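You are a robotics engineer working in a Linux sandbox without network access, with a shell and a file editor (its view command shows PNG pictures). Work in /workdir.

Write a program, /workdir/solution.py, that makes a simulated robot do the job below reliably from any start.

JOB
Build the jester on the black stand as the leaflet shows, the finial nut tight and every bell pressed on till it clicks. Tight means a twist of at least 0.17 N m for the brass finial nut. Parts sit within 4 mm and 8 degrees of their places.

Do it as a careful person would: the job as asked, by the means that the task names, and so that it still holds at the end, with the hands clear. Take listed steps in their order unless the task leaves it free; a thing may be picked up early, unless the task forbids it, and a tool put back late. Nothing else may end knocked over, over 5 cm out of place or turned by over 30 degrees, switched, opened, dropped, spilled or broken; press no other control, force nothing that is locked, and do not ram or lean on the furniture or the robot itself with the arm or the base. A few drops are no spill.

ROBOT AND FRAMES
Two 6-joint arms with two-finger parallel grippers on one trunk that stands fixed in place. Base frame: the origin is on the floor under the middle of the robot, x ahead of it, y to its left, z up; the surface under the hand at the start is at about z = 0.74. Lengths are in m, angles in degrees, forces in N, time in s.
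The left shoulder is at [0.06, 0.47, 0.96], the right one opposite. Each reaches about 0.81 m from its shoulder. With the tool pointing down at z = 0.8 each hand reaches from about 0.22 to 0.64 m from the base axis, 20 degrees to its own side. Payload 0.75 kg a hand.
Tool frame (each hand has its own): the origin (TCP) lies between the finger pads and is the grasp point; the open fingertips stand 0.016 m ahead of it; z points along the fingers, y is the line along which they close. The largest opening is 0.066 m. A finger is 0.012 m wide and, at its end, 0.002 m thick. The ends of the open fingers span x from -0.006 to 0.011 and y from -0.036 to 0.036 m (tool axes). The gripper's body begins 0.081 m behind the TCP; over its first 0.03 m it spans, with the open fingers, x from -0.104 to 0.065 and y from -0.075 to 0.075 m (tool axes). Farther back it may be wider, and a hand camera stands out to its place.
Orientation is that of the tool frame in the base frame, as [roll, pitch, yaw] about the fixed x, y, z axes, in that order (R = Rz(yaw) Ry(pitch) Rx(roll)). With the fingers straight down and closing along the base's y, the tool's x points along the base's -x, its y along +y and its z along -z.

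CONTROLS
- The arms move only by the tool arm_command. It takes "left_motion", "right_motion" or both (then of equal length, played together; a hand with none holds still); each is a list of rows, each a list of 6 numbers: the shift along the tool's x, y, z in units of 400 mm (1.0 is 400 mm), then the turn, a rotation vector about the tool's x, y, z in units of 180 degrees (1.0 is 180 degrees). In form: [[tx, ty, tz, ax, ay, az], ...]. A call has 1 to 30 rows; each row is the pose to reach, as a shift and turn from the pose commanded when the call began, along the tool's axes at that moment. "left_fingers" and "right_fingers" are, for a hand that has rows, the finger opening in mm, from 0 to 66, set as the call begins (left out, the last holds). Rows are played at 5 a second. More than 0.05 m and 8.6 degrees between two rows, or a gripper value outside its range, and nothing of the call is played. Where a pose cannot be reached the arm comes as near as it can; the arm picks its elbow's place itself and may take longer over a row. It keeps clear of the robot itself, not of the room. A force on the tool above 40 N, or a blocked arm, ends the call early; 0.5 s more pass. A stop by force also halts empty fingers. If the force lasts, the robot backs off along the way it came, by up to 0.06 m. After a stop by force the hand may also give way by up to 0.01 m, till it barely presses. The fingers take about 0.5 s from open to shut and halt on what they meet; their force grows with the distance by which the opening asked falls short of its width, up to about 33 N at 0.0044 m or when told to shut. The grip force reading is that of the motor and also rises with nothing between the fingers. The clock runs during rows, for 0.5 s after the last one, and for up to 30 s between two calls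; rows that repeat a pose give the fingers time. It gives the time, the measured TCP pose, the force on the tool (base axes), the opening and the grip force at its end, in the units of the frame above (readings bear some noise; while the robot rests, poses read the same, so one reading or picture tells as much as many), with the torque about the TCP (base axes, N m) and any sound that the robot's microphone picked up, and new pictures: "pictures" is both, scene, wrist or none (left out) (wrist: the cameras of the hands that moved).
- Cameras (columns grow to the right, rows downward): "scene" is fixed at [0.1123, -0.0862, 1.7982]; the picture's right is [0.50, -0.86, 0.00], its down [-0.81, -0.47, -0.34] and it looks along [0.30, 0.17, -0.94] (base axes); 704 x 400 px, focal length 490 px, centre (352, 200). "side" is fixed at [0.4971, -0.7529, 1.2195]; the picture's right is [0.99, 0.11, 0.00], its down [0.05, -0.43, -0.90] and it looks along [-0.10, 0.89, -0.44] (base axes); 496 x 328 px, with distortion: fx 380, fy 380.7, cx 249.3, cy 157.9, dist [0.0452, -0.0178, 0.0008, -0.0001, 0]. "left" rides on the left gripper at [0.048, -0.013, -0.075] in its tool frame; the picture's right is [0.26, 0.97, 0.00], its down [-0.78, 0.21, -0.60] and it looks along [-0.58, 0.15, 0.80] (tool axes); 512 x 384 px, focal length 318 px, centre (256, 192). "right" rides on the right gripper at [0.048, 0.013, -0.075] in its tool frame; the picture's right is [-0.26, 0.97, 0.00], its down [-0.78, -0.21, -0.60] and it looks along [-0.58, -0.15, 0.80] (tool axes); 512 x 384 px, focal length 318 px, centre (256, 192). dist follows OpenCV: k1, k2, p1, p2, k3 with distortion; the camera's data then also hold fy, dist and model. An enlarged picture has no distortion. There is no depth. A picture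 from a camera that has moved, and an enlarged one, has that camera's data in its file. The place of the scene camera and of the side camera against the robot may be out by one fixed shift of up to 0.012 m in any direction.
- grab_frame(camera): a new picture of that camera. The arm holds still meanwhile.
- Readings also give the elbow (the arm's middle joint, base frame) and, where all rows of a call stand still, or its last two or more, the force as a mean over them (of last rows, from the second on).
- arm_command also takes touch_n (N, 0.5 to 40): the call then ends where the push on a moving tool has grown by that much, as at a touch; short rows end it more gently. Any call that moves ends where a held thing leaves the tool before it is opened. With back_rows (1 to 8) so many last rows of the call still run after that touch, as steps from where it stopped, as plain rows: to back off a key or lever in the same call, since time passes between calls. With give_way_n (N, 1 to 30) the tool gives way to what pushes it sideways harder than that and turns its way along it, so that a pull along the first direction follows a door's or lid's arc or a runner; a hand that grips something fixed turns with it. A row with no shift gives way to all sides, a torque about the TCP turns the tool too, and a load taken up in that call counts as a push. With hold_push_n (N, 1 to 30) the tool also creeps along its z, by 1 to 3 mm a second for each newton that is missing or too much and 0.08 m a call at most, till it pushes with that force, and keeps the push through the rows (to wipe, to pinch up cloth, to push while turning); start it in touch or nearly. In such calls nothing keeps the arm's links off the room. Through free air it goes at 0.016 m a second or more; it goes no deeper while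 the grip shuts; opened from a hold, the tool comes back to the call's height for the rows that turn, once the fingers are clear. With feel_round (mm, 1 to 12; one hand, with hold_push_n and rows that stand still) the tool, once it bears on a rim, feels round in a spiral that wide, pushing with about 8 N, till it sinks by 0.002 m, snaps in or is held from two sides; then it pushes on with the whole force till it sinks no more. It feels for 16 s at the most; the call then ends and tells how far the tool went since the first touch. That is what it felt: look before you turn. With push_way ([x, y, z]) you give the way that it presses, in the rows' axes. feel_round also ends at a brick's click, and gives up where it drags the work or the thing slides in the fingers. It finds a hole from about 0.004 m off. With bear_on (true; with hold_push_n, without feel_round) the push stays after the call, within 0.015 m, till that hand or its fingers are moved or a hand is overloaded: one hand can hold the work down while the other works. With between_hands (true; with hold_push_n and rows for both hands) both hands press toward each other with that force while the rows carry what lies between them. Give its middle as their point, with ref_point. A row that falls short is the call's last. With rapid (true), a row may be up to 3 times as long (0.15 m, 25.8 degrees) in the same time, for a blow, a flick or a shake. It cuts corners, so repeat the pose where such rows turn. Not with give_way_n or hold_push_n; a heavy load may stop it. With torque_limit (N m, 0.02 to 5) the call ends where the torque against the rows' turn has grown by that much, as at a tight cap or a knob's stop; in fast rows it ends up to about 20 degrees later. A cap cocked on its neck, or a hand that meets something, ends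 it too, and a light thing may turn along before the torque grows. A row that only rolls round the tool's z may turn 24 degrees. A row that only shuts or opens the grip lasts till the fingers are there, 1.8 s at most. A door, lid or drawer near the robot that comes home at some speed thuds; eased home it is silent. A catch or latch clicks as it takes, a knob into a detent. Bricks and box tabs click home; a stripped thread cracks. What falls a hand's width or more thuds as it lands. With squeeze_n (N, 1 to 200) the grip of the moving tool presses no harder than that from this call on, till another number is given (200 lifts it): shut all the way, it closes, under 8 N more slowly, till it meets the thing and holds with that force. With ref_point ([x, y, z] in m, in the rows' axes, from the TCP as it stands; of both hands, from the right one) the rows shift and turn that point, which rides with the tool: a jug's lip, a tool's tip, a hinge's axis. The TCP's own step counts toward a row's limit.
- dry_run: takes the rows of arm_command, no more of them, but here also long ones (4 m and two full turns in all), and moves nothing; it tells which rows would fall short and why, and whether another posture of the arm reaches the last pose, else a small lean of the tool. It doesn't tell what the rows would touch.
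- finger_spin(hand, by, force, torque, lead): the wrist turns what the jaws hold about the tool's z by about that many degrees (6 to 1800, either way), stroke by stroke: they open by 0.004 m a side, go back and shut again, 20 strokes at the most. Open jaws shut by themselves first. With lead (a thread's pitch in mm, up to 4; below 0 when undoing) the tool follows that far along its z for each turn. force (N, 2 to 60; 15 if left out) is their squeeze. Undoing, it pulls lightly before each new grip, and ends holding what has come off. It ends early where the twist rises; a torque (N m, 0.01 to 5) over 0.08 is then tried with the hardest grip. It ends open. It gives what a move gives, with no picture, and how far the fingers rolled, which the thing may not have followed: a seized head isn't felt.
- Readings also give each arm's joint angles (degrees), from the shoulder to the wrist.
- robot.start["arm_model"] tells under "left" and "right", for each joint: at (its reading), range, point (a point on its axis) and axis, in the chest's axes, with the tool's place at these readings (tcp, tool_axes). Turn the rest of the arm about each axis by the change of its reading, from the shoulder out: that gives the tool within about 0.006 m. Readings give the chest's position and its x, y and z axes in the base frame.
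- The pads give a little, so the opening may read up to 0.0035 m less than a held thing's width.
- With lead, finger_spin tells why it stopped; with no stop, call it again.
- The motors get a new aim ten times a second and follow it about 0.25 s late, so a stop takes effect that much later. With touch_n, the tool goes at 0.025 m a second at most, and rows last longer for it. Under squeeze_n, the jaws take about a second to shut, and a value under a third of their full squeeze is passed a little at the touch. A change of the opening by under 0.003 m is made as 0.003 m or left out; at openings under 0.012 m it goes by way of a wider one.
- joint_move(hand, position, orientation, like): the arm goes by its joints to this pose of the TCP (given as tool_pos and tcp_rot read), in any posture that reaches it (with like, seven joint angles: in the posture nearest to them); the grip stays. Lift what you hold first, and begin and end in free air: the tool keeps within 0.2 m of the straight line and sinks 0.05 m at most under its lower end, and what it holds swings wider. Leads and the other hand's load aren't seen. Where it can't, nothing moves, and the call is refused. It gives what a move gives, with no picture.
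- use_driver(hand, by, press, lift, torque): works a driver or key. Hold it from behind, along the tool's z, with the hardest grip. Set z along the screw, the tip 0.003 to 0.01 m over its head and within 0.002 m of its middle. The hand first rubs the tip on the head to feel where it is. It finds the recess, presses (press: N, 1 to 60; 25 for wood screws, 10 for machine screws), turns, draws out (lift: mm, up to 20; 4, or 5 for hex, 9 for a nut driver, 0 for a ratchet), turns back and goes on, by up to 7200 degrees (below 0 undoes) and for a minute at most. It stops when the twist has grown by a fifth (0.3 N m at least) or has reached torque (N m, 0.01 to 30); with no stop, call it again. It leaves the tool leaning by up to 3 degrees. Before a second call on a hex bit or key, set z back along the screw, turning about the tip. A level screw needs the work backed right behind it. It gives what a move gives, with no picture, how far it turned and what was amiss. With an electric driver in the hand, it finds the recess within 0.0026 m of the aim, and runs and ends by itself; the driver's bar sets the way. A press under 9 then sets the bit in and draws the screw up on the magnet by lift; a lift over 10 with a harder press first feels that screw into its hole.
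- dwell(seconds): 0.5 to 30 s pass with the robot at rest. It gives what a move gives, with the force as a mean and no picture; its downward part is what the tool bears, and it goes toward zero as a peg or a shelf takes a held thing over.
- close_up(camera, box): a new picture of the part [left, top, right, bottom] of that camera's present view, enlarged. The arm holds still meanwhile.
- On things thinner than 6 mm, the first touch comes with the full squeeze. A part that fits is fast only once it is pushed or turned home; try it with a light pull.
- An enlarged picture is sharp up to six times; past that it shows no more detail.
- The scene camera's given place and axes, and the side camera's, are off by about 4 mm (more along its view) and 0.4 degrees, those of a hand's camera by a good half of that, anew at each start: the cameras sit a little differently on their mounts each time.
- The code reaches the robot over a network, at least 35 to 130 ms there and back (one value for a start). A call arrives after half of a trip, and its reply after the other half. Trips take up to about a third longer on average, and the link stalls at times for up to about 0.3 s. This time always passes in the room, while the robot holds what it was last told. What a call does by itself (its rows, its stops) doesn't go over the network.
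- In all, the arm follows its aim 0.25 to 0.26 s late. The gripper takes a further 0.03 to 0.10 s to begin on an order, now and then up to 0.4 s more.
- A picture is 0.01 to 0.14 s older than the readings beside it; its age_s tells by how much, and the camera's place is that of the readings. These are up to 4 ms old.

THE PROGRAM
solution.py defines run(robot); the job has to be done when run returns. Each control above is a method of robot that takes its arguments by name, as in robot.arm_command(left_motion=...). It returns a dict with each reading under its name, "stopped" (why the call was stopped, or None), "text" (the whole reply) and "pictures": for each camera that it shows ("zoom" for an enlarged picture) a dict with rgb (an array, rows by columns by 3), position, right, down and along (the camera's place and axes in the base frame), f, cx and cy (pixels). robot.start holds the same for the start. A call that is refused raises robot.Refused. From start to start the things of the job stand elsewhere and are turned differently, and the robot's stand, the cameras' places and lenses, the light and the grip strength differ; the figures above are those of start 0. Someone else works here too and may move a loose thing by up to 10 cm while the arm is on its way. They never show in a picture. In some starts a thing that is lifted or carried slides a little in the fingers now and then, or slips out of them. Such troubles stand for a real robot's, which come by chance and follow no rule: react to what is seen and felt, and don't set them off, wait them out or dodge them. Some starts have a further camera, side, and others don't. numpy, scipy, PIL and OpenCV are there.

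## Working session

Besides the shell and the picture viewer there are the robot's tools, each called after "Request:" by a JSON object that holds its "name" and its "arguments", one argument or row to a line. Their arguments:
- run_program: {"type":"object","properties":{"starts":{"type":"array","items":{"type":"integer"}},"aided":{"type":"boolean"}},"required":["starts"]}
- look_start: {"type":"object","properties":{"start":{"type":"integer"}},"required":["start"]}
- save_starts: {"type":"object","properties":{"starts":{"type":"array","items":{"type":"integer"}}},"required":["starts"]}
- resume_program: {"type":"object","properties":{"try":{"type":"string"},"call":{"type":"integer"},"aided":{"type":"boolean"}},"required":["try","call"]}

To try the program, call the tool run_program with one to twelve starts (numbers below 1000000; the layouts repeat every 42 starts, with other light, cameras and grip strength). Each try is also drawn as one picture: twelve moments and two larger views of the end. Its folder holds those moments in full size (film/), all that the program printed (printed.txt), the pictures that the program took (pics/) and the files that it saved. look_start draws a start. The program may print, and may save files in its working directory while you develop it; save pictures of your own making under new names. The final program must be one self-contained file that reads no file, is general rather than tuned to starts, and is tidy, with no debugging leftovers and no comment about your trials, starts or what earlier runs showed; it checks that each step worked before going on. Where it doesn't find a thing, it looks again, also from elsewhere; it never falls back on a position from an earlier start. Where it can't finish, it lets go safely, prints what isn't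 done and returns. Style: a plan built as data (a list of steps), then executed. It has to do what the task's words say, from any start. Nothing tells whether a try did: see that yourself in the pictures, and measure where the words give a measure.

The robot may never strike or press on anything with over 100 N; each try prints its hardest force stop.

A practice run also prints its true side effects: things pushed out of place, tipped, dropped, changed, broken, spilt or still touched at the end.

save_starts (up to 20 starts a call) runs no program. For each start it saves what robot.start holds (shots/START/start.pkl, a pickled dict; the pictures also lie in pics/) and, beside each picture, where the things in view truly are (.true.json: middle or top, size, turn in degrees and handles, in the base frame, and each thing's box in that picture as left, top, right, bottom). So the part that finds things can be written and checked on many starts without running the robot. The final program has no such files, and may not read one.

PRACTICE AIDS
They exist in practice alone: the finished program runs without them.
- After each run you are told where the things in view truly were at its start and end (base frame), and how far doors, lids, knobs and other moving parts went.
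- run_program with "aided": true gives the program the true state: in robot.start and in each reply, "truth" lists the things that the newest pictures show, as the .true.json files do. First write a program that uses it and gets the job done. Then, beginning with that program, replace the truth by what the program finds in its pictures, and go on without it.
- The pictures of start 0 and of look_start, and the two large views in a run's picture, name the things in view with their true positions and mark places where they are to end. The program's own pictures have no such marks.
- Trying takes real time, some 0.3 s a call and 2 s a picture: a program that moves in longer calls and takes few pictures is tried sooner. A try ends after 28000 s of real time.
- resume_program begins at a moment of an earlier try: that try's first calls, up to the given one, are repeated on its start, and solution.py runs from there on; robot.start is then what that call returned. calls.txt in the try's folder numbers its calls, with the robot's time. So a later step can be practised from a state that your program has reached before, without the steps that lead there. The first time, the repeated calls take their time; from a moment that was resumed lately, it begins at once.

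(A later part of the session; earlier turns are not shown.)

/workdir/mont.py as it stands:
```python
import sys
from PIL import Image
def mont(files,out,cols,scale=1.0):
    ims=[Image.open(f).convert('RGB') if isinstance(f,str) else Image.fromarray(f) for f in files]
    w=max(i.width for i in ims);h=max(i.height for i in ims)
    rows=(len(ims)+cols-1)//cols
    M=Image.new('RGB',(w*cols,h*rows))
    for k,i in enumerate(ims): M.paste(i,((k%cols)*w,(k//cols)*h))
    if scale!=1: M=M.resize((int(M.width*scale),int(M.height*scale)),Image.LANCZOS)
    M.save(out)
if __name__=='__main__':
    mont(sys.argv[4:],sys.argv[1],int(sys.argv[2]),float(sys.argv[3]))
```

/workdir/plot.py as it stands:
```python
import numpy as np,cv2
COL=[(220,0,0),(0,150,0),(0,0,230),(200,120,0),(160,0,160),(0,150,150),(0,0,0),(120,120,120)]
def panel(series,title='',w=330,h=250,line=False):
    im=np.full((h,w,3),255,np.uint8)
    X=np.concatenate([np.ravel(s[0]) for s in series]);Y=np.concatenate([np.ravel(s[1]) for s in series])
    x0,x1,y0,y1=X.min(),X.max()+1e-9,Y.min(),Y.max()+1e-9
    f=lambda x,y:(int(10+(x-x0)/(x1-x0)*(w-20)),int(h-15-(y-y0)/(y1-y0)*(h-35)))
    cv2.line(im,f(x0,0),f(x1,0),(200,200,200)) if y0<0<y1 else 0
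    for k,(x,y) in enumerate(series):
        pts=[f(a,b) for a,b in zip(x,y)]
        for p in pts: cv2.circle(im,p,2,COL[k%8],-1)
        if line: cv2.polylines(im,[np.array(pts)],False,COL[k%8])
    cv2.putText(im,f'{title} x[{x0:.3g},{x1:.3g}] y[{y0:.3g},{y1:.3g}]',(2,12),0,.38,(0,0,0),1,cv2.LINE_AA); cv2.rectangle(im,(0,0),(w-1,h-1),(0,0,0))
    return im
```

```bash
cd /workdir; cat src/k_hands.py src/l_fitting.py src/m_nut.py src/n_plan.py exp/trace.py
```

```text
# ---------------------------------------------------------------- taking, passing and setting down

PINCH = FINGERTIP - 4 * MM * Z


def close_on(bench, arm, thing, grasp, squeeze=200):
    """Takes a last look at a thing, brings the fingers round it and shuts them."""
    kind = thing.kind
    bench.make_way_for(arm)
    arm.fingers(grasp.opening)
    bench.travel(arm, arm.chain.joints(backed(thing.pose @ grasp.frame, STAND_OFF)))
    bench.sight_grid(arm)
    picture = bench.shoot(arm, thing.middle, kind.shape.radius + 8 * MM)
    metres, degrees = (1.5 * MM, 2.5) if bench.other(arm).held else ([1.5 * MM, 1.5 * MM, 0.3 * MM], [0.7, 0.7, 1.5])
    seen = bench.refit(thing, free(metres, degrees, about=thing.middle - origin(thing.pose)), [picture])
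    if seen.share < 0.45 * kind.clarity:
        raise Setback('the %s has moved' % kind.name)
    tool = seen.pose @ grasp.frame
    arm.glide(backed(tool, 0.03))
    arm.settle(backed(tool, 0.02), tool[:3, 2], within=0.6 * MM)
    arm.glide(tool, 3 * MM)
    arm.top_up(tool)
    if norm(carry(arm.pose, FINGERTIP) - carry(tool, FINGERTIP)) > 4 * MM:
        raise Setback('the fingers do not get round the %s' % kind.name)
    arm.fingers(0, 7, squeeze_n=squeeze)
    if arm.width < 0.8 * grasp.width - 3 * MM:
        raise Setback('the fingers missed the %s' % kind.name)
    grip = inverse(arm.pose) @ seen.pose
    arm.held, arm.grip = thing, shift(-carry(grip @ grasp.frame, PINCH)[1] * Y) @ grip


def check_grip(bench, arm):
    """Sees how the held thing sits in the fingers; returns the picture."""
    thing, kind = arm.held, arm.held.kind
    picture = bench.shoot(arm, thing.middle, min(kind.shape.radius + 12 * MM, 0.055))
    picture.slack = 0.05 * MM

    def refit(rotvec, scale):
        pose = arm.pose @ frame(rotvec, PINCH) @ shift(-PINCH) @ arm.grip
        freedom = free([MM, 0.4 * MM, MM], [2, 3, 2], arm.pose, carry(arm.pose, PINCH) - origin(pose))
        return fit(kind.shape, pose, scale * freedom, [picture], bench.bodies(thing))

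    seen = refit(0 * Z, 1)
    if seen.share < 0.9 * kind.clarity:
        turns = lattice([-20, 0, 20], [-40, -20, 0, 20, 40], [-22, 0, 22]) if kind.lean > 90 else np.outer([-12, 0, 12], Y)
        other = max((refit(rotvec * DEG, 3) for rotvec in turns), key=lambda f: f.share * f.length)
        seen = other if other.share > 1.15 * seen.share else seen
    if seen.share < 0.45 * kind.clarity:
        raise Setback('the %s is not made out in the fingers' % kind.name)
    thing.pose, arm.grip = seen.pose, inverse(arm.pose) @ seen.pose
    return picture


def pick_up(bench, arm, thing, grasp, squeeze=200):
    thing.lay, rise = thing.pose, lift_for(bench, thing)
    close_on(bench, arm, thing, grasp, squeeze)
    arm.slide(rise * Z)
    arm.fingers(0, 2, squeeze_n=200)
    check_grip(bench, arm)


def lift_for(bench, thing):
    """How far a thing has to go straight up to be free."""
    post = carry(bench.those(STAND)[0].pose, POST_TOP * MM * Z) - origin(thing.pose)
    return max(LIFT, post[2] + 0.015) if norm(post[:2]) < 10 * MM else LIFT


def let_go(arm):
    arm.held = None
    arm.fingers(arm.width + 10 * MM)
    arm.glide(backed(arm.pose, STAND_OFF), 4 * MM)


def set_down(bench, arm, next_arm):
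    """Sets the held thing down where the arm that takes it next will reach it well."""
    thing = arm.held
    for poses in resting_poses(bench, thing, [arm, next_arm]):
        cost, pose = Holds(bench, arm, thing, present_grasp(arm), poses, LIFT).best(0)
        if cost < np.inf:
            tool = pose @ inverse(arm.grip)
            bench.make_way_for(arm)
            bench.travel(arm, arm.chain.joints(shift(LIFT * Z) @ tool))
            arm.settle(shift(8 * MM * Z) @ tool, -Z, within=1.5 * MM)
            arm.glide(shift(-1.5 * MM * Z) @ tool, 2 * MM)
            return let_go(arm)
    raise Setback('there is no way to set the %s down' % thing.kind.name)


def hand_over(bench, giver, puts):
    thing, taker = giver.held, puts.arm
    cost, pose, grasp = Meeting(bench, thing, present_grasp(giver), puts).best(0)
    if cost == np.inf:
        raise Setback('the %s cannot be passed on as it is held' % thing.kind.name)
    bench.travel(giver, giver.chain.joints(pose @ inverse(giver.grip)))
    check_grip(bench, giver)
    close_on(bench, taker, thing, grasp)
    let_go(giver)
    check_grip(bench, taker)
    bench.park(giver)


def fetch(bench, thing, seats, rise, sight_seat):
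    """Gets a thing into a hand that can seat it, by way of the other hand or the mat if need be; returns that arm."""
    kind = thing.kind
    for _ in range(4):
        inspect(bench, thing)
        picks = {arm: Holds(bench, arm, thing, kind.grasps, thing.pose, lift_for(bench, thing)) for arm in bench.arms}
        puts = {arm: Holds(bench, arm, thing, kind.grasps, seats, rise) for arm in bench.arms}
        put_cost, _, fitter = cheapest((*best_grasp(puts[arm]), arm) for arm in bench.arms)
        if put_cost == np.inf:
            raise Setback('neither hand can bring the %s to its place' % kind.name)
        ways = [(*best_grasp(picks[arm], puts[arm]), arm, arm) for arm in bench.arms]
        reaches = list(picks.values())
        if kind.makeshifts and cheapest(ways)[0] > DETOUR:
            for arm in bench.arms:
                giver = bench.other(arm)
                if picks[giver].costs.min() < np.inf:
                    meeting = Meeting(bench, thing, kind.grasps, puts[arm])
                    ways.append((*best_grasp(picks[giver], meeting, patience=50), giver, arm))
            reaches += [Holds(bench, arm, thing, kind.makeshifts, thing.pose, LIFT) for arm in bench.arms]
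        cost, grasp, picker, arm = cheapest(ways)
        pick_cost, relay_grasp, relay_arm = cheapest((*best_grasp(holds), holds.arm) for holds in reaches)
        if cost < pick_cost + put_cost + DETOUR:
            sight_seat(arm)
            pick_up(bench, picker, thing, grasp)
            if picker is not arm:
                hand_over(bench, picker, puts[arm])
            return arm
        if pick_cost == np.inf:
            raise Setback('neither hand can get hold of the %s' % kind.name)
        pick_up(bench, relay_arm, thing, relay_grasp, 12)
        set_down(bench, relay_arm, fitter)
    raise Setback('the %s does not come to lie handily' % kind.name)


# ---------------------------------------------------------------- fitting things on

def tip_of(kind):
    """The point of a thing that meets its host first."""
    return -TENON * MM * Z * (kind in HORNS)


class Guide:
    """Moves a held thing along the vertical through its seat; heights count from there."""

    def __init__(self, bench, arm, seat):
        self.bench, self.arm, self.seat = bench, arm, seat
        self.tip = tip_of(arm.held.kind)
        self.offset, self.spin = np.zeros(3), 0.

    @property
    def point(self):
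        return carry(self.arm.grip, self.tip)

    @property
    def miss(self):
        return carry(self.arm.pose, self.point) - carry(self.seat, self.tip)

    @property
    def height(self):
        return self.miss[2]

    def tool(self, height):
        return shift(self.offset + height * Z) @ self.seat @ turn(Z, self.spin) @ inverse(self.arm.grip)

    def press(self, force):
        self.arm.exert(self.arm.chain.joints(self.tool(self.height)), self.point, np.r_[-force * Z, 0, 0, 0])

    def sink(self, height, stride, forces=(6,)):
        """Goes down stride by stride, pressing where the thing hangs back; False if it is held up."""
        goal = self.height
        while goal > height:
            goal = max(height, min(goal, self.height) - stride)
            self.arm.glide(self.tool(goal), max(2 * MM, stride / 5))
            if self.height > goal + 2.5 * MM:
                for force in forces:
                    self.press(force)
                    if self.height < goal + 1.4 * MM:
                        break
                else:
                    return False
        return True

    def enter(self, entry):
        """Gets the thing started: where it lands on the rim, it is lifted and tried at the next likeliest place."""
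        places = lattice(*[np.arange(-4, 4.1, 0.25) * MM] * 2, [0])
        belief, drift = np.exp(-dot(places, places) / (2 * (1.3 * MM) ** 2)), np.zeros(3)
        for peck in range(12):
            self.offset = places[belief.argmax()] - drift
            self.arm.settle(self.tool(entry + 2.5 * MM), -Z, self.point)
            if self.sink(max(0, entry - 22 * MM), 8 * MM if entry < 8 * MM else 5 * MM):
                return
            belief *= 1 - 0.9 * np.exp(-(norm((places - self.miss)[:, :2], axis=1) / (1.1 * MM)) ** 4)
            drift += 0.5 * (self.miss * [1, 1, 0] - self.offset - drift)
            if self.height < entry - 5 * MM:
                self.spin = (-1) ** peck * 4 * DEG
            self.arm.glide(self.tool(entry + 9 * MM), 3 * MM)
            check_grip(self.bench, self.arm)
        raise Setback('the %s does not go on' % self.arm.held.kind.name)


def slide_home(guide, entry):
    guide.enter(entry)
    if not guide.sink(0, 15 * MM, (6, 12, 18, 25)):
        raise Setback('the %s jams' % guide.arm.held.kind.name)
    for force in (6, 12):
        guide.press(force)


def click_on(guide, entry):
    guide.arm.heard = ''
    guide.enter(entry)
    for force in (6, 10, 14, 18, 22, 25, 28, 31, 34):
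        guide.press(force)
        if re.search('snap|click', guide.arm.heard):
            return
    raise Setback('the %s does not click' % guide.arm.held.kind.name)


def sight_host(bench, arm, host, point):
    """Measures where a built thing is, above all round the point that is to take the next one."""
    whole, close = bench.views(arm, host, 42, point, 0.022)
    tilt = 0 if host.kind is STAND else 2
    seen = bench.refit(host, free([2.5 * MM, 2.5 * MM, tilt * MM], [tilt] * 3, about=host.middle - origin(host.pose)), whole)
    pose = seen.pose if seen.share > 0.35 * host.kind.clarity else host.pose
    seen = fit(host.kind.shape, pose, free([1.2 * MM, 1.2 * MM, 0.7 * MM], 0), close, bench.bodies(host))
    if seen.share < 0.4 * host.kind.clarity:
        raise Setback('the %s is not where it was' % host.kind.name)
    bench.move(host, seen.pose)


def is_seated(bench, arm, thing, seat):
    """Looks whether a thing is on its seat; notes its pose if it is near."""
    thing.pose = seat
    _, close = bench.views(arm, thing, 45)
    seen = bench.refit(thing, free([1.5 * MM, 1.5 * MM, 3 * MM], 3, about=thing.middle - origin(seat)), close)
    off = gap(seat, seen.pose) * np.r_[[1] * 5, thing.kind.symmetry != ROUND]
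    thing.pose = seen.pose
    return seen.share > 0.45 * thing.kind.clarity and norm(off[:3]) < 4 * MM and norm(off[3:]) < 7 * DEG


def screw_on(guide, entry):
    pass


# ---------------------------------------------------------------- the plan

@dataclass
class Place:
    """A seat for a kind of thing in its host's frame; entry: the height over it at which the two first meet."""
    kind: Kind
    host: Kind
    seat: np.ndarray
    entry: float


@dataclass
class Step:
    words: str
    fasten: object
    places: list


def on_post(kind, height):
    return [Place(kind, STAND, shift(height * MM * Z), (POST_TOP - height) * MM)]


PLAN = [
    Step('put the ruff on the post', slide_home, on_post(RUFF, 38)),
    Step('press the silver bells on the ruff', click_on,
         [Place(SILVER_BELL, RUFF, shift(at * MM), PIN_LENGTH * MM) for at in RUFF_PINS]),
    Step('put the frill on the post', slide_home, on_post(FRILL, 54)),
    Step('put the head on the post', slide_home, on_post(HEAD, 67)),
    Step('put the crown on the post', slide_home, on_post(CROWN, 123)),
    Step('screw the nut on tight', screw_on, on_post(NUT, 145)),
    Step('stand the horns in the crown', slide_home,
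         [Place(kind, CROWN, spin @ shift(CROWN_HOLE * MM), TENON * MM) for kind, spin in zip(HORNS * 2, spins(4))]),
    Step('press the gold bells on the horns', click_on,
         [Place(GOLD_BELL, horn, shift(HORN_PIN * MM), PIN_LENGTH * MM) for horn in HORNS]),
]


def loose(bench, kind):
    """The handiest loose thing of a kind."""
    if all(thing.host for thing in bench.those(kind)):
        look_for(bench, kind)
    return min((thing for thing in bench.those(kind) if not thing.host),
               key=lambda thing: thing.tries + norm(thing.middle - bench.nearest_arm(thing.middle).chain.shoulder))


def measure_stand(bench):
    """Finds out how the square post is turned."""
    stand = loose(bench, STAND)
    _, close = bench.views(bench.nearest_arm(stand.middle), stand, 45, carry(stand.pose, 0.14 * Z), 0.025)
    seen = best_fit(STAND, look_alikes(STAND, stand.pose), 2.5 * MM, 10, close, bench.bodies(stand))
    if seen.share < 0.55 * STAND.clarity:
        bench.forget(stand)
    stand.pose = seen.pose


def fit_one(bench, step, place, host):
    """Fetches one thing, fastens it in its place and sees that it is there."""
    thing, rise = loose(bench, place.kind), place.entry + 0.016
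    thing.tries += 1
    turns = place.seat @ spins(max(thing.kind.symmetry, STAND.symmetry * (place.host is STAND)))
    mouth = carry(place.seat, tip_of(thing.kind) + place.entry * Z)
    arm = fetch(bench, thing, host.pose @ turns, rise, lambda arm: sight_host(bench, arm, host, carry(host.pose, mouth)))
    cost, seat = Holds(bench, arm, thing, present_grasp(arm), host.pose @ turns, rise).best(0)
    if cost == np.inf:
        raise Setback('the %s cannot be seated as it is held' % thing.kind.name)
    bench.travel(arm, arm.chain.joints(shift(rise * Z) @ seat @ inverse(arm.grip)))
    check_grip(bench, arm)
    step.fasten(Guide(bench, arm, seat), place.entry)
    arm.ease()
    let_go(arm)
    if thing.kind is HEAD:
        host.pose = seat @ inverse(place.seat)
    if not is_seated(bench, arm, thing, host.pose @ place.seat):
        raise Setback('the %s is not in its place' % thing.kind.name)
    thing.host = host


def free_hands(bench):
    """After a setback: backs off, and sets down what is still held."""
    for arm in sorted(bench.arms, key=lambda arm: bool(arm.held)):
        if arm.held and arm.width < 3 * MM:
            thing, arm.held = arm.held, None
            bench.forget(thing)
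        arm.ease()
        if arm.held:
            arm.glide(shift(lift_for(bench, arm.held) * Z) @ arm.pose)
            set_down(bench, arm, bench.other(arm))
        elif Room(bench, arm).clearance(arm.q, arm.width) < 0.012:
            let_go(arm)
        arm.take_aim()


def persist(bench, action, *arguments, tries=7):
    """Does something, starting afresh after each setback; tells whether it got done."""
    for _ in range(tries):
        try:
            action(bench, *arguments)
            return True
        except (Setback, bench.robot.Refused) as setback:
            print('Setback:', setback)
        for _ in range(3):
            try:
                free_hands(bench)
                break
            except (Setback, bench.robot.Refused) as setback:
                print('Setback:', setback)
    return False


def carry_out(bench, step):
    """Fills a step's places, the farthest first, as the nearer things would be in the way."""
    shoulder = bench.nearest_arm(bench.those(STAND)[0].middle).chain.shoulder
    jobs = [(place, host) for place in step.places for host in bench.those(place.host)]
    jobs.sort(key=lambda job: -norm(origin(job[1].pose @ job[0].seat) - shoulder))
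    return all(persist(bench, fit_one, step, *job) for job in jobs)


def run(robot):
    bench, to_do = Bench(robot), list(PLAN)
    if persist(bench, survey, tries=2) and persist(bench, measure_stand):
        while to_do and carry_out(bench, to_do[0]):
            print('Done:', to_do.pop(0).words)
    for arm in bench.arms:
        persist(bench, Bench.park, arm, tries=2)
    for step in to_do:
        print('Not done:', step.words)
import sys
_R=[None]; _t0=time.time(); STOP=None; RESUMES={}; SHOW=True
_print0=print
def print(*a): _print0('%4d'%_R[0].n,*a)
def _v(x): return '['+' '.join('%.1f'%v for v in x)+']'
def _name(shape): return ([k.name for k in STOCK if k.shape is shape]+['?'])[0]
_fit=fit
def fit(shape,pose,freedom,pictures,others=(),rounds=3):
    f=_fit(shape,pose,freedom,pictures,others,rounds); fr=sys._getframe(1); who=fr.f_code.co_name
    if who=='refit': who=fr.f_back.f_code.co_name
    if who in ('close_on','sight_host','is_seated') or who.startswith('see_'):
        print('  ',who,_name(shape),'%.2f'%f.share,_v(gap(pose,f.pose)/U6),'#%d'%_k[0])
        if SHOW: show(who+' '+_name(shape),pictures,[(shape,f.pose)],others)
    return f
_views=Bench.views
def views(s,*a,**k): r=list(_views(s,*a,**k)); s_last[:]=r; return r
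s_last=[]; Bench.views=views
_inspect=inspect
def inspect(B,t):
    m=t.middle
    try: _inspect(B,t)
    finally:
        f=_fit(*t.body,free(.1*MM,0),s_last[1],B.bodies(t),1); print('   inspect',t.kind.name,'%.2f'%f.share,_v(t.middle/MM),'moved %.1f tilt %.0f'%(norm(m-t.middle)/MM,np.arccos(min(1,t.pose[2,2]))/DEG),'#%d'%_k[0]); show('inspect',s_last[1],[t.body],B.bodies(t))
_cg=check_grip
def check_grip(B,a):
    g=a.grip; t=a.held; sh=B.shoot; ps=[]
    B.shoot=lambda *x: ps.append(sh(*x)) or ps[-1]
    try: return _cg(B,a)
    finally:
        del B.shoot; f=_fit(t.kind.shape,a.pose@a.grip,free(.1*MM,0),ps,B.bodies(t),1); d=shift(-PINCH)@a.grip@inverse(g)@shift(PINCH)
        print('   grip %.2f'%f.share,_v(gap(np.eye(4),d)/U6),'w %.1f'%(a.width/MM),'#%d'%_k[0]); show('grip',ps,[(t.kind.shape,a.pose@a.grip)],B.bodies(t))
_co=close_on
def close_on(B,a,t,g,*x):
    T=t.pose@g.frame; print('  take',a.side,t.kind.name,'cost %.1f w %.0f/%.0f lean %.0f tilt %.0f'%(g.cost,g.width/MM,g.opening/MM,np.arccos(-T[2,2])/DEG,np.arcsin(abs(T[2,1]))/DEG),_v(carry(g.frame,PINCH)/MM))
    _co(B,a,t,g,*x); print('   shut w %.1f'%(a.width/MM),_v((carry(a.grip@g.frame,FINGERTIP)-FINGERTIP)/MM))
_sink=Guide.sink
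def sink(s,h,*a):
    m=s.miss; r=_sink(s,h,*a); print('   sink',_v(m/MM),'->',_v(s.miss/MM),r,'F',_v(s.arm.force),'lean %.0f'%(np.arccos(-s.arm.pose[2,2])/DEG)); return r
Guide.sink=sink
_press=Guide.press
def press(s,F): _press(s,F); print('    press',F,_v(s.miss/MM),'F',_v(s.arm.force))
Guide.press=press
def _wrap(name):
    f=globals()[name]
    def g(*a,**k): print(' ',name); return f(*a,**k)
    globals()[name]=g
for _n in ('set_down','hand_over','look_for','free_hands'): _wrap(_n)
class Halt(Exception): pass
_fo=fit_one
def fit_one(B,step,place,host):
    if any(t.host is host and t.kind is place.kind and norm(origin(t.pose-host.pose@place.seat))<.01 for t in B.things): return
    if STOP and place.kind.name.endswith(STOP): raise Halt
    print('FIT',place.kind.name,'t %.0f real %.0f'%(B.arms[0].reply['t'],time.time()-_t0)); _fo(B,step,place,host); B.arms[0].fingers(None,1); save(B,B.robot,place.kind.name)
_sv,_ms,_run,_Bench=survey,measure_stand,run,Bench
def survey(B):
    if not B.things: _sv(B); print('found',len(B.things))
def measure_stand(B):
    if not getattr(B,'measured',0): _ms(B); B.measured=1; B.arms[0].fingers(None,1); save(B,B.robot,'stand')
def resumed(robot):
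    import glob
    t=robot.start['t']; n=os.getcwd().split('_start')[-1]
    for f in sorted(glob.glob(f'/workdir/runs/*_start{n}/ck_*.pkl'),key=os.path.getmtime,reverse=True):
        if os.path.exists(f+'.t') and abs(float(open(f+'.t').read())-t)<.11:
            globals()['RESUME']=f; return restore(robot)
    raise RuntimeError('no checkpoint')
_save=save
def save(B,robot,name): _save(B,robot,name); open(f'ck_{robot.n:04d}.pkl.t','w').write(str(B.arms[0].reply['t']))
def run(robot):
    robot=_R[0]=Spy(robot)
    if robot.start['t']>0:
        B=resumed(robot); Bench.__init__=lambda s,r: s.__dict__.update(B.__dict__)
    try: _run(robot)
    except Halt: pass
    except Exception: print(traceback.format_exc()); raise
    print('END real %.0f'%(time.time()-_t0))
```

```bash
cd /workdir; cat runs/019_start1/log.txt; cat runs/019_start1/printed.txt; cat b.sh ed.py lib.py last.sh
```

```text
  52 found 20
  61 CHECKPOINT 61 stand
  61 FIT ruff t 130 real 89
  71    inspect ruff 0.37 [555.0 210.0 756.9] moved 0.5 tilt 0 #0
  79    sight_host stand 0.49 [-0.3 0.4 0.0 0.0 0.0 -0.0] #1
  79    sight_host stand 0.50 [-0.2 -0.2 -0.4 0.0 0.0 -0.0] #2
  79   take left ruff cost 0.4 w 30/40 lean 30 tilt 0 [0.1 -0.2 11.5]
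  84    close_on ruff 0.31 [0.0 0.0 0.1 -0.2 0.0 -0.0] #3
  93    shut w 28.5 [2.4 -0.0 -0.1]
  96    grip 0.31 [-0.5 -0.2 0.1 0.2 -0.2 0.4] w 28.5 #4
  99    grip 0.35 [-0.0 0.0 0.0 0.0 -0.0 -0.0] w 28.5 #5
 109    sink [-0.9 0.2 119.2] -> [0.3 0.2 95.6] True F [-2.4 1.6 2.5] lean 30
 114     press 6 [0.4 0.2 35.3] F [7.2 -7.6 5.4]
 117    sink [0.3 0.2 95.6] -> [0.4 -0.0 0.6] True F [-4.1 3.3 3.7] lean 30
 118     press 6 [0.5 0.4 0.4] F [3.9 -4.7 9.6]
 119     press 12 [0.6 0.7 0.3] F [2.6 -4.1 15.8]
 131    is_seated ruff 0.37 [0.0 0.5 0.5 -0.0 -0.2 0.1] #6
 132 CHECKPOINT 132 ruff
 132 Done: put the ruff on the post
 132 FIT silver bell t 265 real 209
 143    inspect silver bell 0.49 [333.2 -340.9 760.8] moved 2.0 tilt 0 #7
 143   take right silver bell cost 0.0 w 19/29 lean 0 tilt 0 [0.0 -0.0 9.5]
 148    close_on silver bell 0.59 [-0.2 -0.1 -0.0 -0.0 0.1 -0.0] #8
 155    shut w 17.8 [-0.7 0.0 -1.5]
 158    grip 0.43 [0.2 0.0 0.3 0.2 -0.0 -0.1] w 17.3 #9
 158   set_down
 174    inspect silver bell 0.46 [340.4 -46.0 760.8] moved 0.7 tilt 0 #10
 185    sight_host ruff 0.27 [0.0 -0.1 0.1 -0.2 0.2 -0.2] #11
 185    sight_host ruff 0.56 [0.1 -0.2 -0.1 -0.0 -0.0 -0.0] #12
 185   take left silver bell cost 0.2 w 19/29 lean 23 tilt 0 [0.2 -0.4 11.1]
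 190    close_on silver bell 0.41 [-0.0 -0.3 -0.0 0.2 -0.1 -0.0] #13
 196    shut w 17.3 [2.0 -0.0 -0.4]
 199    grip 0.40 [-0.0 -0.0 0.1 -0.5 0.1 0.1] w 17.3 #14
 202    grip 0.36 [-0.0 0.0 0.0 0.1 0.2 0.0] w 17.3 #15
 208    sink [0.7 -0.6 6.7] -> [0.7 -0.0 2.4] True F [0.9 -1.9 3.1] lean 24
 209     press 6 [-0.7 0.9 -0.9] F [-0.4 0.0 6.2]
 210    >> 210 heard: snap
 210     press 10 [-1.5 1.5 -3.2] F [-7.4 5.5 10.8]
 222    is_seated silver bell 0.39 [1.8 -1.8 0.0 -0.2 0.5 -0.4] #16
 223 CHECKPOINT 223 silver bell
 223 FIT silver bell t 442 real 345
 233    inspect silver bell 0.47 [331.3 -108.7 760.9] moved 1.6 tilt 0 #17
 243    sight_host ruff 0.42 [0.1 -0.1 -0.1 0.4 0.0 -2.4] #18
 243    sight_host ruff 0.62 [0.2 0.0 -0.3 -0.0 -0.0 -0.0] #19
 243   take right silver bell cost 0.2 w 19/29 lean 22 tilt 0 [-0.1 0.4 11.1]
 248    close_on silver bell 0.40 [-0.2 -0.2 -0.0 0.1 -0.1 -0.0] #20
 253    shut w 17.5 [2.4 0.0 -0.5]
 256    grip 0.42 [-1.2 -0.1 0.1 0.1 -0.1 -0.3] w 17.3 #21
 259    grip 0.42 [-0.0 0.0 0.1 -0.1 0.1 0.2] w 17.3 #22
 265    sink [-0.0 -0.2 6.2] -> [0.5 0.3 0.8] True F [-7.3 -4.8 4.1] lean 23
 266     press 6 [-0.3 0.4 -0.2] F [1.2 0.6 6.4]
 267     press 10 [-0.3 -0.1 -1.7] F [-1.9 -1.2 12.0]
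 268     press 14 [-0.4 -0.0 -2.7] F [-5.3 -3.8 16.2]
 269    >> 269 heard: snap
 269     press 18 [-0.3 -0.2 -3.8] F [6.2 3.9 17.7]
 281    is_seated silver bell 0.34 [2.8 4.7 1.1 0.4 -0.1 -0.1] #23
 281 Setback: the silver bell is not in its place
 281   free_hands
 285 FIT silver bell t 555 real 437
 293    inspect silver bell 0.48 [453.1 -241.0 761.0] moved 2.5 tilt 0 #24
 301    sight_host ruff 0.33 [-0.5 -0.1 0.1 -0.0 -0.0 6.3] #25
 301    sight_host ruff 0.57 [0.3 0.2 0.1 -0.0 0.0 -0.0] #26
 301   take right silver bell cost 0.3 w 19/29 lean 15 tilt 0 [-0.4 0.0 10.7]
 306    close_on silver bell 0.57 [-0.1 0.0 0.1 -0.0 -0.0 -0.0] #27
 313    shut w 17.3 [-0.8 -0.0 -2.3]
 316    grip 0.54 [0.1 -0.1 -0.3 0.0 0.7 0.1] w 17.3 #28
 316 Setback: the silver bell cannot be seated as it is held
 316   free_hands
 320   set_down
 327 FIT silver bell t 622 real 509
 337    inspect silver bell 0.44 [342.2 19.0 760.7] moved 1.3 tilt 0 #29
 348    sight_host ruff 0.31 [0.0 -0.1 -0.2 0.1 -0.1 0.0] #30
 348    sight_host ruff 0.51 [0.2 0.2 -0.1 0.0 -0.0 -0.0] #31
 348   take right silver bell cost 0.2 w 19/29 lean 22 tilt 0 [0.4 0.2 11.1]
 353    close_on silver bell 0.43 [0.2 0.3 0.0 -0.2 -0.1 -0.0] #32
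 358    shut w 17.2 [1.2 0.0 0.0]
 361    grip 0.40 [-1.2 -0.1 -0.0 0.3 0.2 -0.2] w 17.2 #33
 361 Setback: the silver bell cannot be seated as it is held
 361   free_hands
 365   set_down
 373 FIT silver bell t 721 real 583
 382    inspect silver bell 0.46 [340.9 -60.9 760.9] moved 0.4 tilt 0 #34
 390    sight_host ruff 0.30 [-0.2 -0.4 -0.1 -0.0 0.0 0.0] #35
 390    sight_host ruff 0.49 [0.1 0.2 -0.1 0.0 0.0 -0.0] #36
 390   take right silver bell cost 1.0 w 19/29 lean 30 tilt 0 [-0.4 0.2 11.5]
 395    close_on silver bell 0.58 [-0.0 -0.1 0.1 0.0 0.0 0.0] #37
 401    shut w 17.5 [-0.4 -0.0 -0.9]
 404    grip 0.51 [0.1 -0.1 0.1 -0.3 -0.3 -0.3] w 17.5 #38
 408    grip 0.47 [0.0 0.0 -0.1 -0.2 -0.1 -0.2] w 17.3 #39
 415     press 6 [-5.8 7.1 16.3] F [11.3 7.2 -1.3]
 415    sink [5.8 -2.0 16.9] -> [-5.8 7.1 16.3] False F [11.3 7.2 -1.3] lean 31
 417    grip 0.48 [-0.5 0.4 -0.3 -17.8 -12.3 22.0] w 17.2 #40
 422    sink [-0.4 -5.1 -1.1] -> [-0.4 -5.1 -1.1] True F [-9.4 -3.9 3.4] lean 43
 423     press 6 [0.1 -3.3 -2.1] F [-10.4 -6.5 12.4]
 424     press 10 [0.3 -2.4 -3.0] F [-1.2 0.7 14.4]
 425     press 14 [0.2 -2.1 -3.4] F [0.9 -0.1 17.5]
 426     press 18 [0.2 -1.5 -3.7] F [-9.5 -3.5 21.2]
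 427     press 22 [-0.1 -1.6 -4.2] F [3.8 5.4 23.3]
 428     press 25 [-0.1 -1.3 -4.9] F [-5.7 -0.7 26.4]
 429     press 28 [-0.1 -1.4 -5.3] F [11.2 8.2 31.6]
 430     press 31 [-0.3 -1.5 -5.2] F [-6.3 -1.4 33.6]
 431     press 34 [-0.4 -1.7 -5.3] F [10.4 7.5 36.8]
 431 Setback: the silver bell does not click
 431   free_hands
 435   set_down
 443 FIT silver bell t 854 real 737
 453    inspect silver bell 0.45 [340.6 30.7 761.1] moved 0.7 tilt 0 #41
 464    sight_host ruff 0.03 [6.0 1.4 0.6 -0.1 -0.6 1.1] #42
 464    sight_host ruff 0.02 [-0.9 -0.4 -0.3 0.0 0.0 -0.0] #43
 464 Setback: the ruff is not where it was
 464   free_hands
 468 FIT silver bell t 930 real 776
 497    inspect silver bell 0.12 [556.0 -61.8 803.9] moved 0.0 tilt 0 #44
 497 Setback: the silver bell is not where it was
 497   free_hands
 501 FIT silver bell t 995 real 817
 509    inspect silver bell 0.46 [342.1 -57.7 758.2] moved 3.9 tilt 72 #45
 519    sight_host ruff 0.05 [-2.8 -1.7 0.1 -1.8 -0.5 -1.8] #46
 519    sight_host ruff 0.04 [0.3 -1.7 -0.0 0.0 0.0 -0.0] #47
 519 Setback: the ruff is not where it was
 519   free_hands
 525 Not done: press the silver bells on the ruff
 525 Not done: put the frill on the post
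 525 Not done: put the head on the post
 525 Not done: put the crown on the post
 525 Not done: screw the nut on tight
 525 Not done: stand the horns in the crown
 525 Not done: press the gold bells on the horns
 525 END real 848
cd /workdir; cat src/?_*.py exp/dev0.py "$@" > solution.py && python3 -c "import ast;ast.parse(open('solution.py').read())"
def sub(f,a,b):
    import glob
    f=glob.glob(f'/workdir/src/{f}_*.py')[0] if len(f)==1 else f
    s=open(f).read(); assert s.count(a)==1,(f,a,s.count(a)); open(f,'w').write(s.replace(a,b))
import glob,pickle,sys,time,os
for _f in sorted(glob.glob('/workdir/src/?_*.py')): exec(compile(open(_f).read(),_f,'exec'))
from mont import mont
from plot import panel
from PIL import Image
np.set_printoptions(linewidth=200,suppress=True,precision=2)
def load(f): return pickle.load(open(f,'rb'))
def readpose(r,h): return frame(Rotation.from_euler('xyz',r[h+'_tcp_rot'],degrees=True).as_rotvec(),r[h+'_tool_pos'])
def overlay(pic,bodies,others=(),scale=1,gain=1.):
    im=np.clip(pic.rgb*gain,0,255).astype(np.uint8).copy()
    if scale!=1: im=cv2.resize(im,None,fx=scale,fy=scale,interpolation=cv2.INTER_CUBIC)
    for i,(sh,po) in enumerate(bodies):
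        e=Edges(pic,sh,po,list(others)+[b for j,b in enumerate(bodies) if j!=i],1.2*MM)
        b,m=e.pulls(np.zeros(len(e.uv)),0.25*MM)
        for (u,v),w in zip(e.uv,b):
            cv2.circle(im,(int(((u+.5)*scale-.5)*16),int(((v+.5)*scale-.5)*16)),14,(0,255,0) if w>.3 else (255,0,255),-1,cv2.LINE_AA,4)
    return im
def fmt(T): return np.r_[origin(T)/MM,Rotation.from_matrix(T[:3,:3]).as_euler('xyz',degrees=True)]
def sub(f,a,b):
    s=open(f).read(); assert a in s,(f,a); open(f,'w').write(s.replace(a,b))
class Dummy: pass
def ck(f):
    robot=Dummy()
    class U(pickle.Unpickler):
        def persistent_load(s,k): return robot if k=='robot' else globals()[k]
    obj,robot.start,robot.n=U(open(glob.glob(f)[0],'rb')).load(); return obj
def survey_data(n):
    B,out,ds=ck(f'/workdir/runs/017_start{n}/ck_*'); pics=[]
    for side,q,q2,d in out:
        a=B.arms[side=='right']; a.q=q; B.other(a).q=q2
        p=Picture(d,a.pose@a.chain.lens,a.gain); p.hands=a.bodies()[:2]+B.other(a).bodies(); pics.append(p)
    return B,pics
STARTS=[0,1,2,4,7,9,10,12,14,16,17]
def view_data(n):
    B,out=ck(sorted(glob.glob(f'/workdir/runs/018_start{n}/ck_*'))[-1]); res=[]
    for i,g,ps in out:
        for p in ps: p.rgb=(p.data['rgb']*g).astype(np.float32)
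        res.append((B.things[i],ps[:2],ps[2:]))
    return B,res
VS=[1,2,7,9,12,16,19]
import json
def run_pics(B,run,lo,hi):
    out=[]
    for f in sorted(glob.glob(f'/workdir/runs/{run}/pics/*_*.png')):
        b=os.path.basename(f)[:-4]; k,side=int(b.split('_')[0]),b.split('_')[1]
        if lo<=k<=hi and side in ('left','right'):
            d=json.load(open(f[:-4]+'.json')); d['rgb']=np.array(Image.open(f).convert('RGB')); a=B.arms[side=='right']
            q=a.chain.read_joints(stated_pose(d)@inverse(a.chain.mount)); p=Picture(d,a.chain.predict(q)[0],a.gain); p.hands=a.bodies(q,.066)[:2]+B.other(a).bodies(); p.k=k; out.append(p)
    return out
d=$(ls -d /workdir/runs/*/ | tail -1); echo $d; cd $d; cat log.txt; rm -f /workdir/v/a.png; [ -n "$1" ] && python3 /workdir/mont.py /workdir/v/a.png $1 ${2:-0.7} x*.jpg; true
```

```bash
cd /workdir; cat runs/019_start7/log.txt | cut -c1-130 | sed -n '1,400p' | grep -v "grip 0\|close_on"; cat exp/dev0.py
```

```text
  52 found 20
  61 CHECKPOINT 61 stand
  61 FIT ruff t 124 real 85
  69    inspect ruff 0.36 [506.9 314.6 756.8] moved 0.3 tilt 0 #0
  77    sight_host stand 0.49 [0.6 -0.7 0.0 0.0 0.0 -0.0] #1
  77    sight_host stand 0.68 [-0.1 0.3 -0.8 0.0 0.0 -0.0] #2
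  77   take left ruff cost 0.4 w 30/40 lean 30 tilt 0 [0.0 0.3 11.5]
  87    shut w 28.4 [0.2 0.0 -0.1]
 102     press 6 [-0.7 0.5 98.5] F [2.9 -3.2 5.4]
 103    sink [-0.1 -0.1 120.6] -> [-0.2 -0.2 97.5] True F [-0.2 -2.4 3.9] lean 30
 110    sink [-0.2 -0.2 97.5] -> [0.2 -0.5 1.3] True F [-0.5 -2.5 3.5] lean 30
 111     press 6 [0.3 -0.2 0.8] F [5.3 -5.7 8.9]
 112     press 12 [-0.1 0.2 0.2] F [6.5 -7.2 12.7]
 124    is_seated ruff 0.34 [-0.0 0.1 0.8 -0.0 -0.0 -0.6] #6
 125 CHECKPOINT 125 ruff
 125 Done: put the ruff on the post
 125 FIT silver bell t 245 real 201
 135    inspect silver bell 0.47 [300.7 -151.6 760.9] moved 5.2 tilt 1 #7
 145    sight_host ruff 0.38 [0.2 0.1 0.0 -0.1 -0.1 -0.0] #8
 145    sight_host ruff 0.66 [-0.1 -0.1 -0.0 -0.0 -0.0 0.0] #9
 145   take left silver bell cost 0.4 w 19/29 lean 30 tilt 0 [-0.3 -0.3 11.5]
 158    shut w 17.3 [-0.0 -0.0 -1.3]
 166    sink [0.1 0.1 6.9] -> [0.4 -0.1 1.2] True F [0.1 -0.8 5.0] lean 27
 167     press 6 [-0.1 0.2 0.6] F [-3.9 2.3 8.1]
 168     press 10 [-0.7 0.8 -0.6] F [7.0 -4.5 12.7]
 169     press 14 [-0.9 1.1 -3.0] F [7.3 -4.6 15.9]
 170     press 18 [-0.8 1.5 -3.9] F [6.9 -4.8 20.1]
 171    >> 171 heard: snap
 171     press 22 [-0.8 1.8 -5.9] F [2.0 -2.7 21.9]
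 183    is_seated silver bell 0.42 [-0.4 0.6 0.0 0.1 0.2 0.3] #13
 184 CHECKPOINT 184 silver bell
 184 FIT silver bell t 356 real 290
 195    inspect silver bell 0.50 [412.7 -266.6 761.1] moved 2.5 tilt 0 #14
 203    sight_host ruff 0.31 [-0.7 -0.2 -0.4 0.1 0.1 0.9] #15
 203    sight_host ruff 0.52 [0.3 0.0 0.0 -0.0 -0.0 0.0] #16
 203   take right silver bell cost 0.2 w 19/29 lean 22 tilt 0 [-0.1 0.4 11.1]
 215    shut w 17.6 [0.2 0.0 -0.2]
 228     press 6 [1.8 -0.6 2.5] F [3.9 4.6 7.4]
 228    sink [0.8 0.2 7.6] -> [1.8 -0.6 2.5] False F [3.9 4.6 7.4] lean 23
 232    sink [-1.0 0.7 7.8] -> [-0.4 0.0 1.2] True F [2.7 3.0 2.7] lean 23
 233     press 6 [-0.6 -0.1 0.3] F [-1.0 -0.7 7.3]
 234     press 10 [-1.3 -0.4 -1.3] F [6.7 9.1 11.1]
 235     press 14 [-2.2 -0.6 -2.5] F [6.2 9.3 15.3]
 236    >> 236 heard: snap
 236     press 18 [-2.3 -0.7 -4.2] F [8.1 13.1 16.5]
 248    is_seated silver bell 0.42 [0.8 0.1 0.5 0.1 0.6 -0.0] #21
 249 CHECKPOINT 249 silver bell
 249 FIT silver bell t 484 real 395
 265    inspect silver bell 0.43 [499.3 -354.1 749.5] moved 6.4 tilt 71 #22
 265   take right silver bell cost 0.8 w 19/29 lean 33 tilt 3 [0.4 0.0 11.7]
 277    shut w 17.6 [0.3 0.0 -2.2]
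 280   set_down
 295    inspect silver bell 0.47 [383.6 -78.0 761.3] moved 2.8 tilt 0 #25
 305    sight_host ruff 0.32 [0.1 -0.0 0.3 -0.2 -0.1 0.9] #26
 305    sight_host ruff 0.42 [0.2 -0.1 0.1 0.0 -0.0 0.0] #27
 305   take left silver bell cost 0.2 w 19/29 lean 23 tilt 0 [0.2 -0.4 11.1]
 319    shut w 17.3 [-1.6 -0.0 -0.1]
 331    sink [0.5 0.1 7.7] -> [-0.6 -0.2 0.6] True F [0.5 -1.7 4.6] lean 24
 332     press 6 [-1.3 -0.1 -0.8] F [2.6 -1.8 9.3]
 333     press 10 [-1.7 -0.0 -1.9] F [5.0 -1.9 12.1]
 334     press 14 [-1.6 0.1 -2.7] F [6.9 -4.1 15.8]
 335     press 18 [-1.9 0.7 -3.9] F [2.1 -1.8 17.7]
 336     press 22 [-2.2 1.4 -4.7] F [9.0 -4.9 22.4]
 337     press 25 [-2.5 1.5 -5.7] F [5.7 -3.1 24.6]
 338     press 28 [-2.8 2.1 -6.9] F [9.5 -5.3 25.9]
 339     press 31 [-3.9 2.5 -8.6] F [11.2 -7.2 28.4]
 340     press 34 [-4.0 2.7 -9.4] F [11.5 -5.8 31.1]
 340 Setback: the silver bell does not click
 340   free_hands
 344   set_down
 352 FIT silver bell t 690 real 571
 363    inspect silver bell 0.47 [310.5 -70.7 760.8] moved 0.8 tilt 0 #31
 374    sight_host ruff 0.31 [-0.6 0.6 -0.1 -0.0 0.0 -0.9] #32
 374    sight_host ruff 0.43 [0.3 -0.1 -0.1 -0.0 -0.0 -0.0] #33
 374   take left silver bell cost 0.1 w 19/29 lean 15 tilt 0 [-0.0 -0.4 10.7]
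 385    shut w 17.6 [1.4 -0.0 -0.8]
 395    sink [0.3 0.1 8.0] -> [0.3 0.0 1.0] True F [1.1 -0.9 3.1] lean 16
 396     press 6 [-0.0 0.5 0.2] F [0.6 -3.9 8.5]
 397     press 10 [-0.7 0.2 -1.2] F [4.5 -5.7 12.1]
 398     press 14 [-1.2 0.1 -2.2] F [7.0 -7.7 14.3]
 399    >> 399 heard: snap
 399     press 18 [-2.0 0.1 -3.8] F [4.1 -5.2 17.6]
 411    is_seated silver bell 0.41 [0.0 -0.3 0.4 -0.1 0.6 -0.6] #37
 412 CHECKPOINT 412 silver bell
 412 FIT silver bell t 808 real 675
 422    inspect silver bell 0.45 [385.3 -80.4 760.8] moved 4.4 tilt 0 #38
 432    sight_host ruff 0.26 [-0.3 -0.2 0.0 0.1 -0.2 -0.2] #39
 432    sight_host ruff 0.40 [0.0 -0.2 -0.0 -0.0 0.0 0.0] #40
 432   take left silver bell cost 0.2 w 19/29 lean 23 tilt 0 [-0.5 0.0 11.1]
 446    shut w 17.3 [0.8 -0.0 -0.8]
 457    sink [0.2 -0.3 8.2] -> [-0.1 -0.6 0.6] True F [2.3 -1.4 3.3] lean 24
 458     press 6 [-0.5 0.1 -0.3] F [3.6 -3.5 8.9]
 459     press 10 [-0.5 0.7 -1.5] F [3.8 -1.8 12.2]
 460     press 14 [-0.5 1.4 -2.8] F [2.6 0.3 13.9]
 461     press 18 [-0.5 2.0 -3.3] F [6.0 -4.9 19.6]
 462     press 22 [-1.3 3.0 -4.6] F [3.8 -2.5 19.8]
 463     press 25 [-1.5 3.1 -5.2] F [6.1 -3.7 22.7]
 464     press 28 [-1.7 3.3 -6.0] F [8.4 -6.6 25.9]
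 465     press 31 [-2.5 4.1 -7.5] F [9.7 -7.8 26.8]
 466     press 34 [-3.6 5.3 -11.1] F [9.2 -7.6 29.5]
 466 Setback: the silver bell does not click
 466   free_hands
 470   set_down
 478 FIT silver bell t 939 real 788
 489    inspect silver bell 0.45 [323.4 -112.3 760.8] moved 5.8 tilt 0 #44
 500    sight_host ruff 0.26 [-0.8 0.7 0.1 -0.1 0.0 -0.1] #45
 500    sight_host ruff 0.40 [0.1 -0.2 -0.1 -0.0 0.0 0.0] #46
 500   take left silver bell cost 0.2 w 19/29 lean 23 tilt 0 [-0.2 -0.4 11.1]
 512    shut w 17.3 [-0.9 0.0 -1.1]
 521    sink [0.2 0.1 7.9] -> [0.4 -0.5 0.3] True F [0.2 -0.6 3.1] lean 23
 522     press 6 [0.0 0.4 -0.4] F [4.4 -3.1 8.8]
 523     press 10 [0.1 0.7 -1.5] F [4.8 -3.0 12.0]
 524     press 14 [-0.3 1.0 -2.6] F [3.4 -2.1 14.2]
 525     press 18 [-0.6 1.4 -3.1] F [6.4 -4.8 18.5]
 526     press 22 [-1.0 1.9 -4.3] F [6.9 -6.4 22.0]
 527    >> 527 heard: snap
 527     press 25 [-1.0 2.5 -5.8] F [8.3 -7.4 21.7]
 539    is_seated silver bell 0.42 [-0.2 0.0 0.5 0.3 0.5 0.0] #50
 540 CHECKPOINT 540 silver bell
 540 Done: press the silver bells on the ruff
 540 FIT frill t 1058 real 878
 548    inspect frill 0.51 [426.3 489.3 755.5] moved 2.5 tilt 0 #51
 556    sight_host stand 0.50 [-1.5 0.9 0.0 0.0 0.0 -0.0] #52
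 556    sight_host stand 0.65 [-0.3 0.2 0.2 0.0 0.0 -0.0] #53
 556   take left frill cost 0.2 w 26/36 lean 22 tilt 0 [-0.5 0.1 10.8]
 568    shut w 24.5 [0.6 -0.0 -0.6]
 582    sink [-0.3 0.1 103.9] -> [-0.3 -0.7 80.6] True F [2.2 -1.0 4.0] lean 22
 588    sink [-0.3 -0.7 80.6] -> [-0.4 -0.6 0.6] True F [1.1 0.2 4.5] lean 22
 589     press 6 [-0.3 -0.6 0.5] F [2.1 0.0 9.8]
 590     press 12 [-0.4 -0.5 0.6] F [4.4 -3.9 14.1]
 602    is_seated frill 0.42 [-0.3 0.2 0.6 -0.0 -0.1 -0.1] #57
 603 CHECKPOINT 603 frill
 603 Done: put the frill on the post
 603 FIT head t 1173 real 977
 611    inspect head 0.68 [359.8 325.9 777.2] moved 1.6 tilt 0 #58
 619    sight_host stand 0.60 [0.3 -0.2 0.0 0.0 0.0 -0.0] #59
 619    sight_host stand 0.69 [-0.3 0.2 0.3 0.0 0.0 -0.0] #60
 619   take left head cost 0.0 w 56/66 lean 7 tilt 0 [-0.8 -0.2 24.6]
 632 Setback: the fingers do not get round the head
 632   free_hands
 638 FIT head t 1227 real 1011
 646    inspect head 0.68 [359.9 325.8 777.1] moved 0.2 tilt 0 #62
 654    sight_host stand 0.60 [0.2 -0.2 0.0 0.0 0.0 -0.0] #63
 654    sight_host stand 0.66 [-0.3 0.2 -0.1 0.0 0.0 -0.0] #64
 654   take left head cost 0.0 w 56/66 lean 7 tilt 0 [-0.8 -0.2 24.6]
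 664    shut w 54.0 [2.9 0.0 -0.4]
 680     press 6 [-0.7 0.1 67.5] F [4.2 -3.6 3.7]
 681    sink [-0.5 -0.6 91.0] -> [-0.5 -0.4 66.9] True F [1.8 -2.3 4.1] lean 8
 684     press 6 [-0.0 -0.4 39.5] F [5.0 -4.5 9.8]
 685     press 12 [-0.4 0.2 36.7] F [-1.1 2.6 10.5]
 687     press 6 [-0.2 -0.5 28.9] F [1.4 -1.0 4.9]
 688     press 12 [-0.5 0.4 23.6] F [4.2 -3.3 9.3]
 689     press 18 [-2.5 4.3 6.7] F [9.7 -7.4 8.0]
 691     press 6 [0.7 2.7 -0.7] F [0.5 1.2 3.6]
 691    sink [-0.5 -0.4 66.9] -> [0.7 2.7 -0.7] True F [0.5 1.2 3.6] lean 8
 692     press 6 [0.8 2.6 -0.8] F [2.0 0.7 9.0]
 693     press 12 [0.6 2.8 -3.6] F [6.3 -3.7 14.3]
 705    is_seated head 0.56 [1.0 2.4 0.7 -0.1 0.1 1.7] #68
 706 CHECKPOINT 706 head
 706 Done: put the head on the post
 706 FIT crown t 1339 real 1105
 714    inspect crown 0.37 [369.4 235.8 760.0] moved 1.2 tilt 0 #69
 722    sight_host stand 0.58 [1.5 2.0 0.0 0.0 0.0 -0.0] #70
 722    sight_host stand 0.67 [-0.3 0.3 0.7 0.0 0.0 -0.0] #71
 722   take left crown cost 0.0 w 60/66 lean 0 tilt 0 [0.0 0.0 8.0]
 734    shut w 58.3 [-0.0 -0.0 -0.4]
 750    sink [-0.2 0.3 34.7] -> [-0.1 -0.3 12.7] True F [2.0 -2.0 3.5] lean 0
 751    sink [-0.1 -0.3 12.7] -> [-0.5 0.0 -0.4] True F [-6.2 6.6 1.5] lean 0
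 752     press 6 [-0.7 -0.0 -0.5] F [3.2 -2.2 9.2]
 753     press 12 [-0.6 -0.0 -0.5] F [3.4 -2.2 15.2]
 764    is_seated crown 0.51 [0.3 0.2 -0.1 0.1 -0.1 -0.2] #75
 765 CHECKPOINT 765 crown
 765 Done: put the crown on the post
 765 END real 1181
import pickle,builtins,time,os,traceback
from PIL import Image
np.set_printoptions(linewidth=200,suppress=True,precision=2)
_lf=open('log.txt','w')
def print(*a): builtins.print(*a,file=_lf,flush=True)
def fmt(T): return np.r_[origin(T)/MM,Rotation.from_matrix(T[:3,:3]).as_euler('xyz',degrees=True)]
U6=np.array([MM]*3+[DEG]*3)
class Spy:
    def __init__(s,r): s.r=r; s.n=0; s.start=r.start; s.Refused=r.Refused
    def __getattr__(s,k):
        def f(**a):
            s.n+=1; o=getattr(s.r,k)(**a)
            for l in o['text'].split('\n'):
                if re.search('heard|sound|click|thud|crack|stopped|left the|slip',l,re.I): print('   >>',s.n,l[:200])
            return o
        return f
_k=[0]
def show(name,pics,bodies,others=()):
    ims=[]
    for pic in pics:
        im=np.clip(pic.rgb,0,255).astype(np.uint8).copy()
        for i,(sh,po) in enumerate(bodies):
            e=Edges(pic,sh,po,list(others)+[b for j,b in enumerate(bodies) if j!=i],1.2*MM)
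            b,m=e.pulls(np.zeros(len(e.uv)),0.25*MM)
            for (u,v),w in zip(e.uv,b): cv2.circle(im,(int(u*16),int(v*16)),14,(0,255,0) if w>.3 else (255,0,255),-1,cv2.LINE_AA,4)
        cv2.putText(im,f'{_k[0]} {name}',(4,18),0,.6,(255,255,0),2); ims.append(cv2.resize(im,(512,384)))
    Image.fromarray(np.hstack(ims)).save(f'x{_k[0]:03d}_{name.split()[0]}.jpg',quality=90); _k[0]+=1
class _P(pickle.Pickler):
    def persistent_id(s,o):
        if isinstance(o,Spy): return 'robot'
        if isinstance(o,(Kind,Shape,type)):
            for k,v in globals().items():
                if v is o: return k
def save(obj,robot,name):
    with open(f'ck_{robot.n:04d}.pkl','wb') as f: _P(f).dump((obj,robot.start,robot.n))
    print('CHECKPOINT',robot.n,name)
def restore(robot):
    import glob
    t=robot.start['t']
    for f in sorted(glob.glob('/workdir/runs/*/ck_*.pkl'),key=os.path.getmtime,reverse=True):
        if RESUME in f:
            class U(pickle.Unpickler):
                def persistent_load(s,k): return robot if k=='robot' else globals()[k]
            obj,robot.start,robot.n=U(open(f,'rb')).load(); return obj
```

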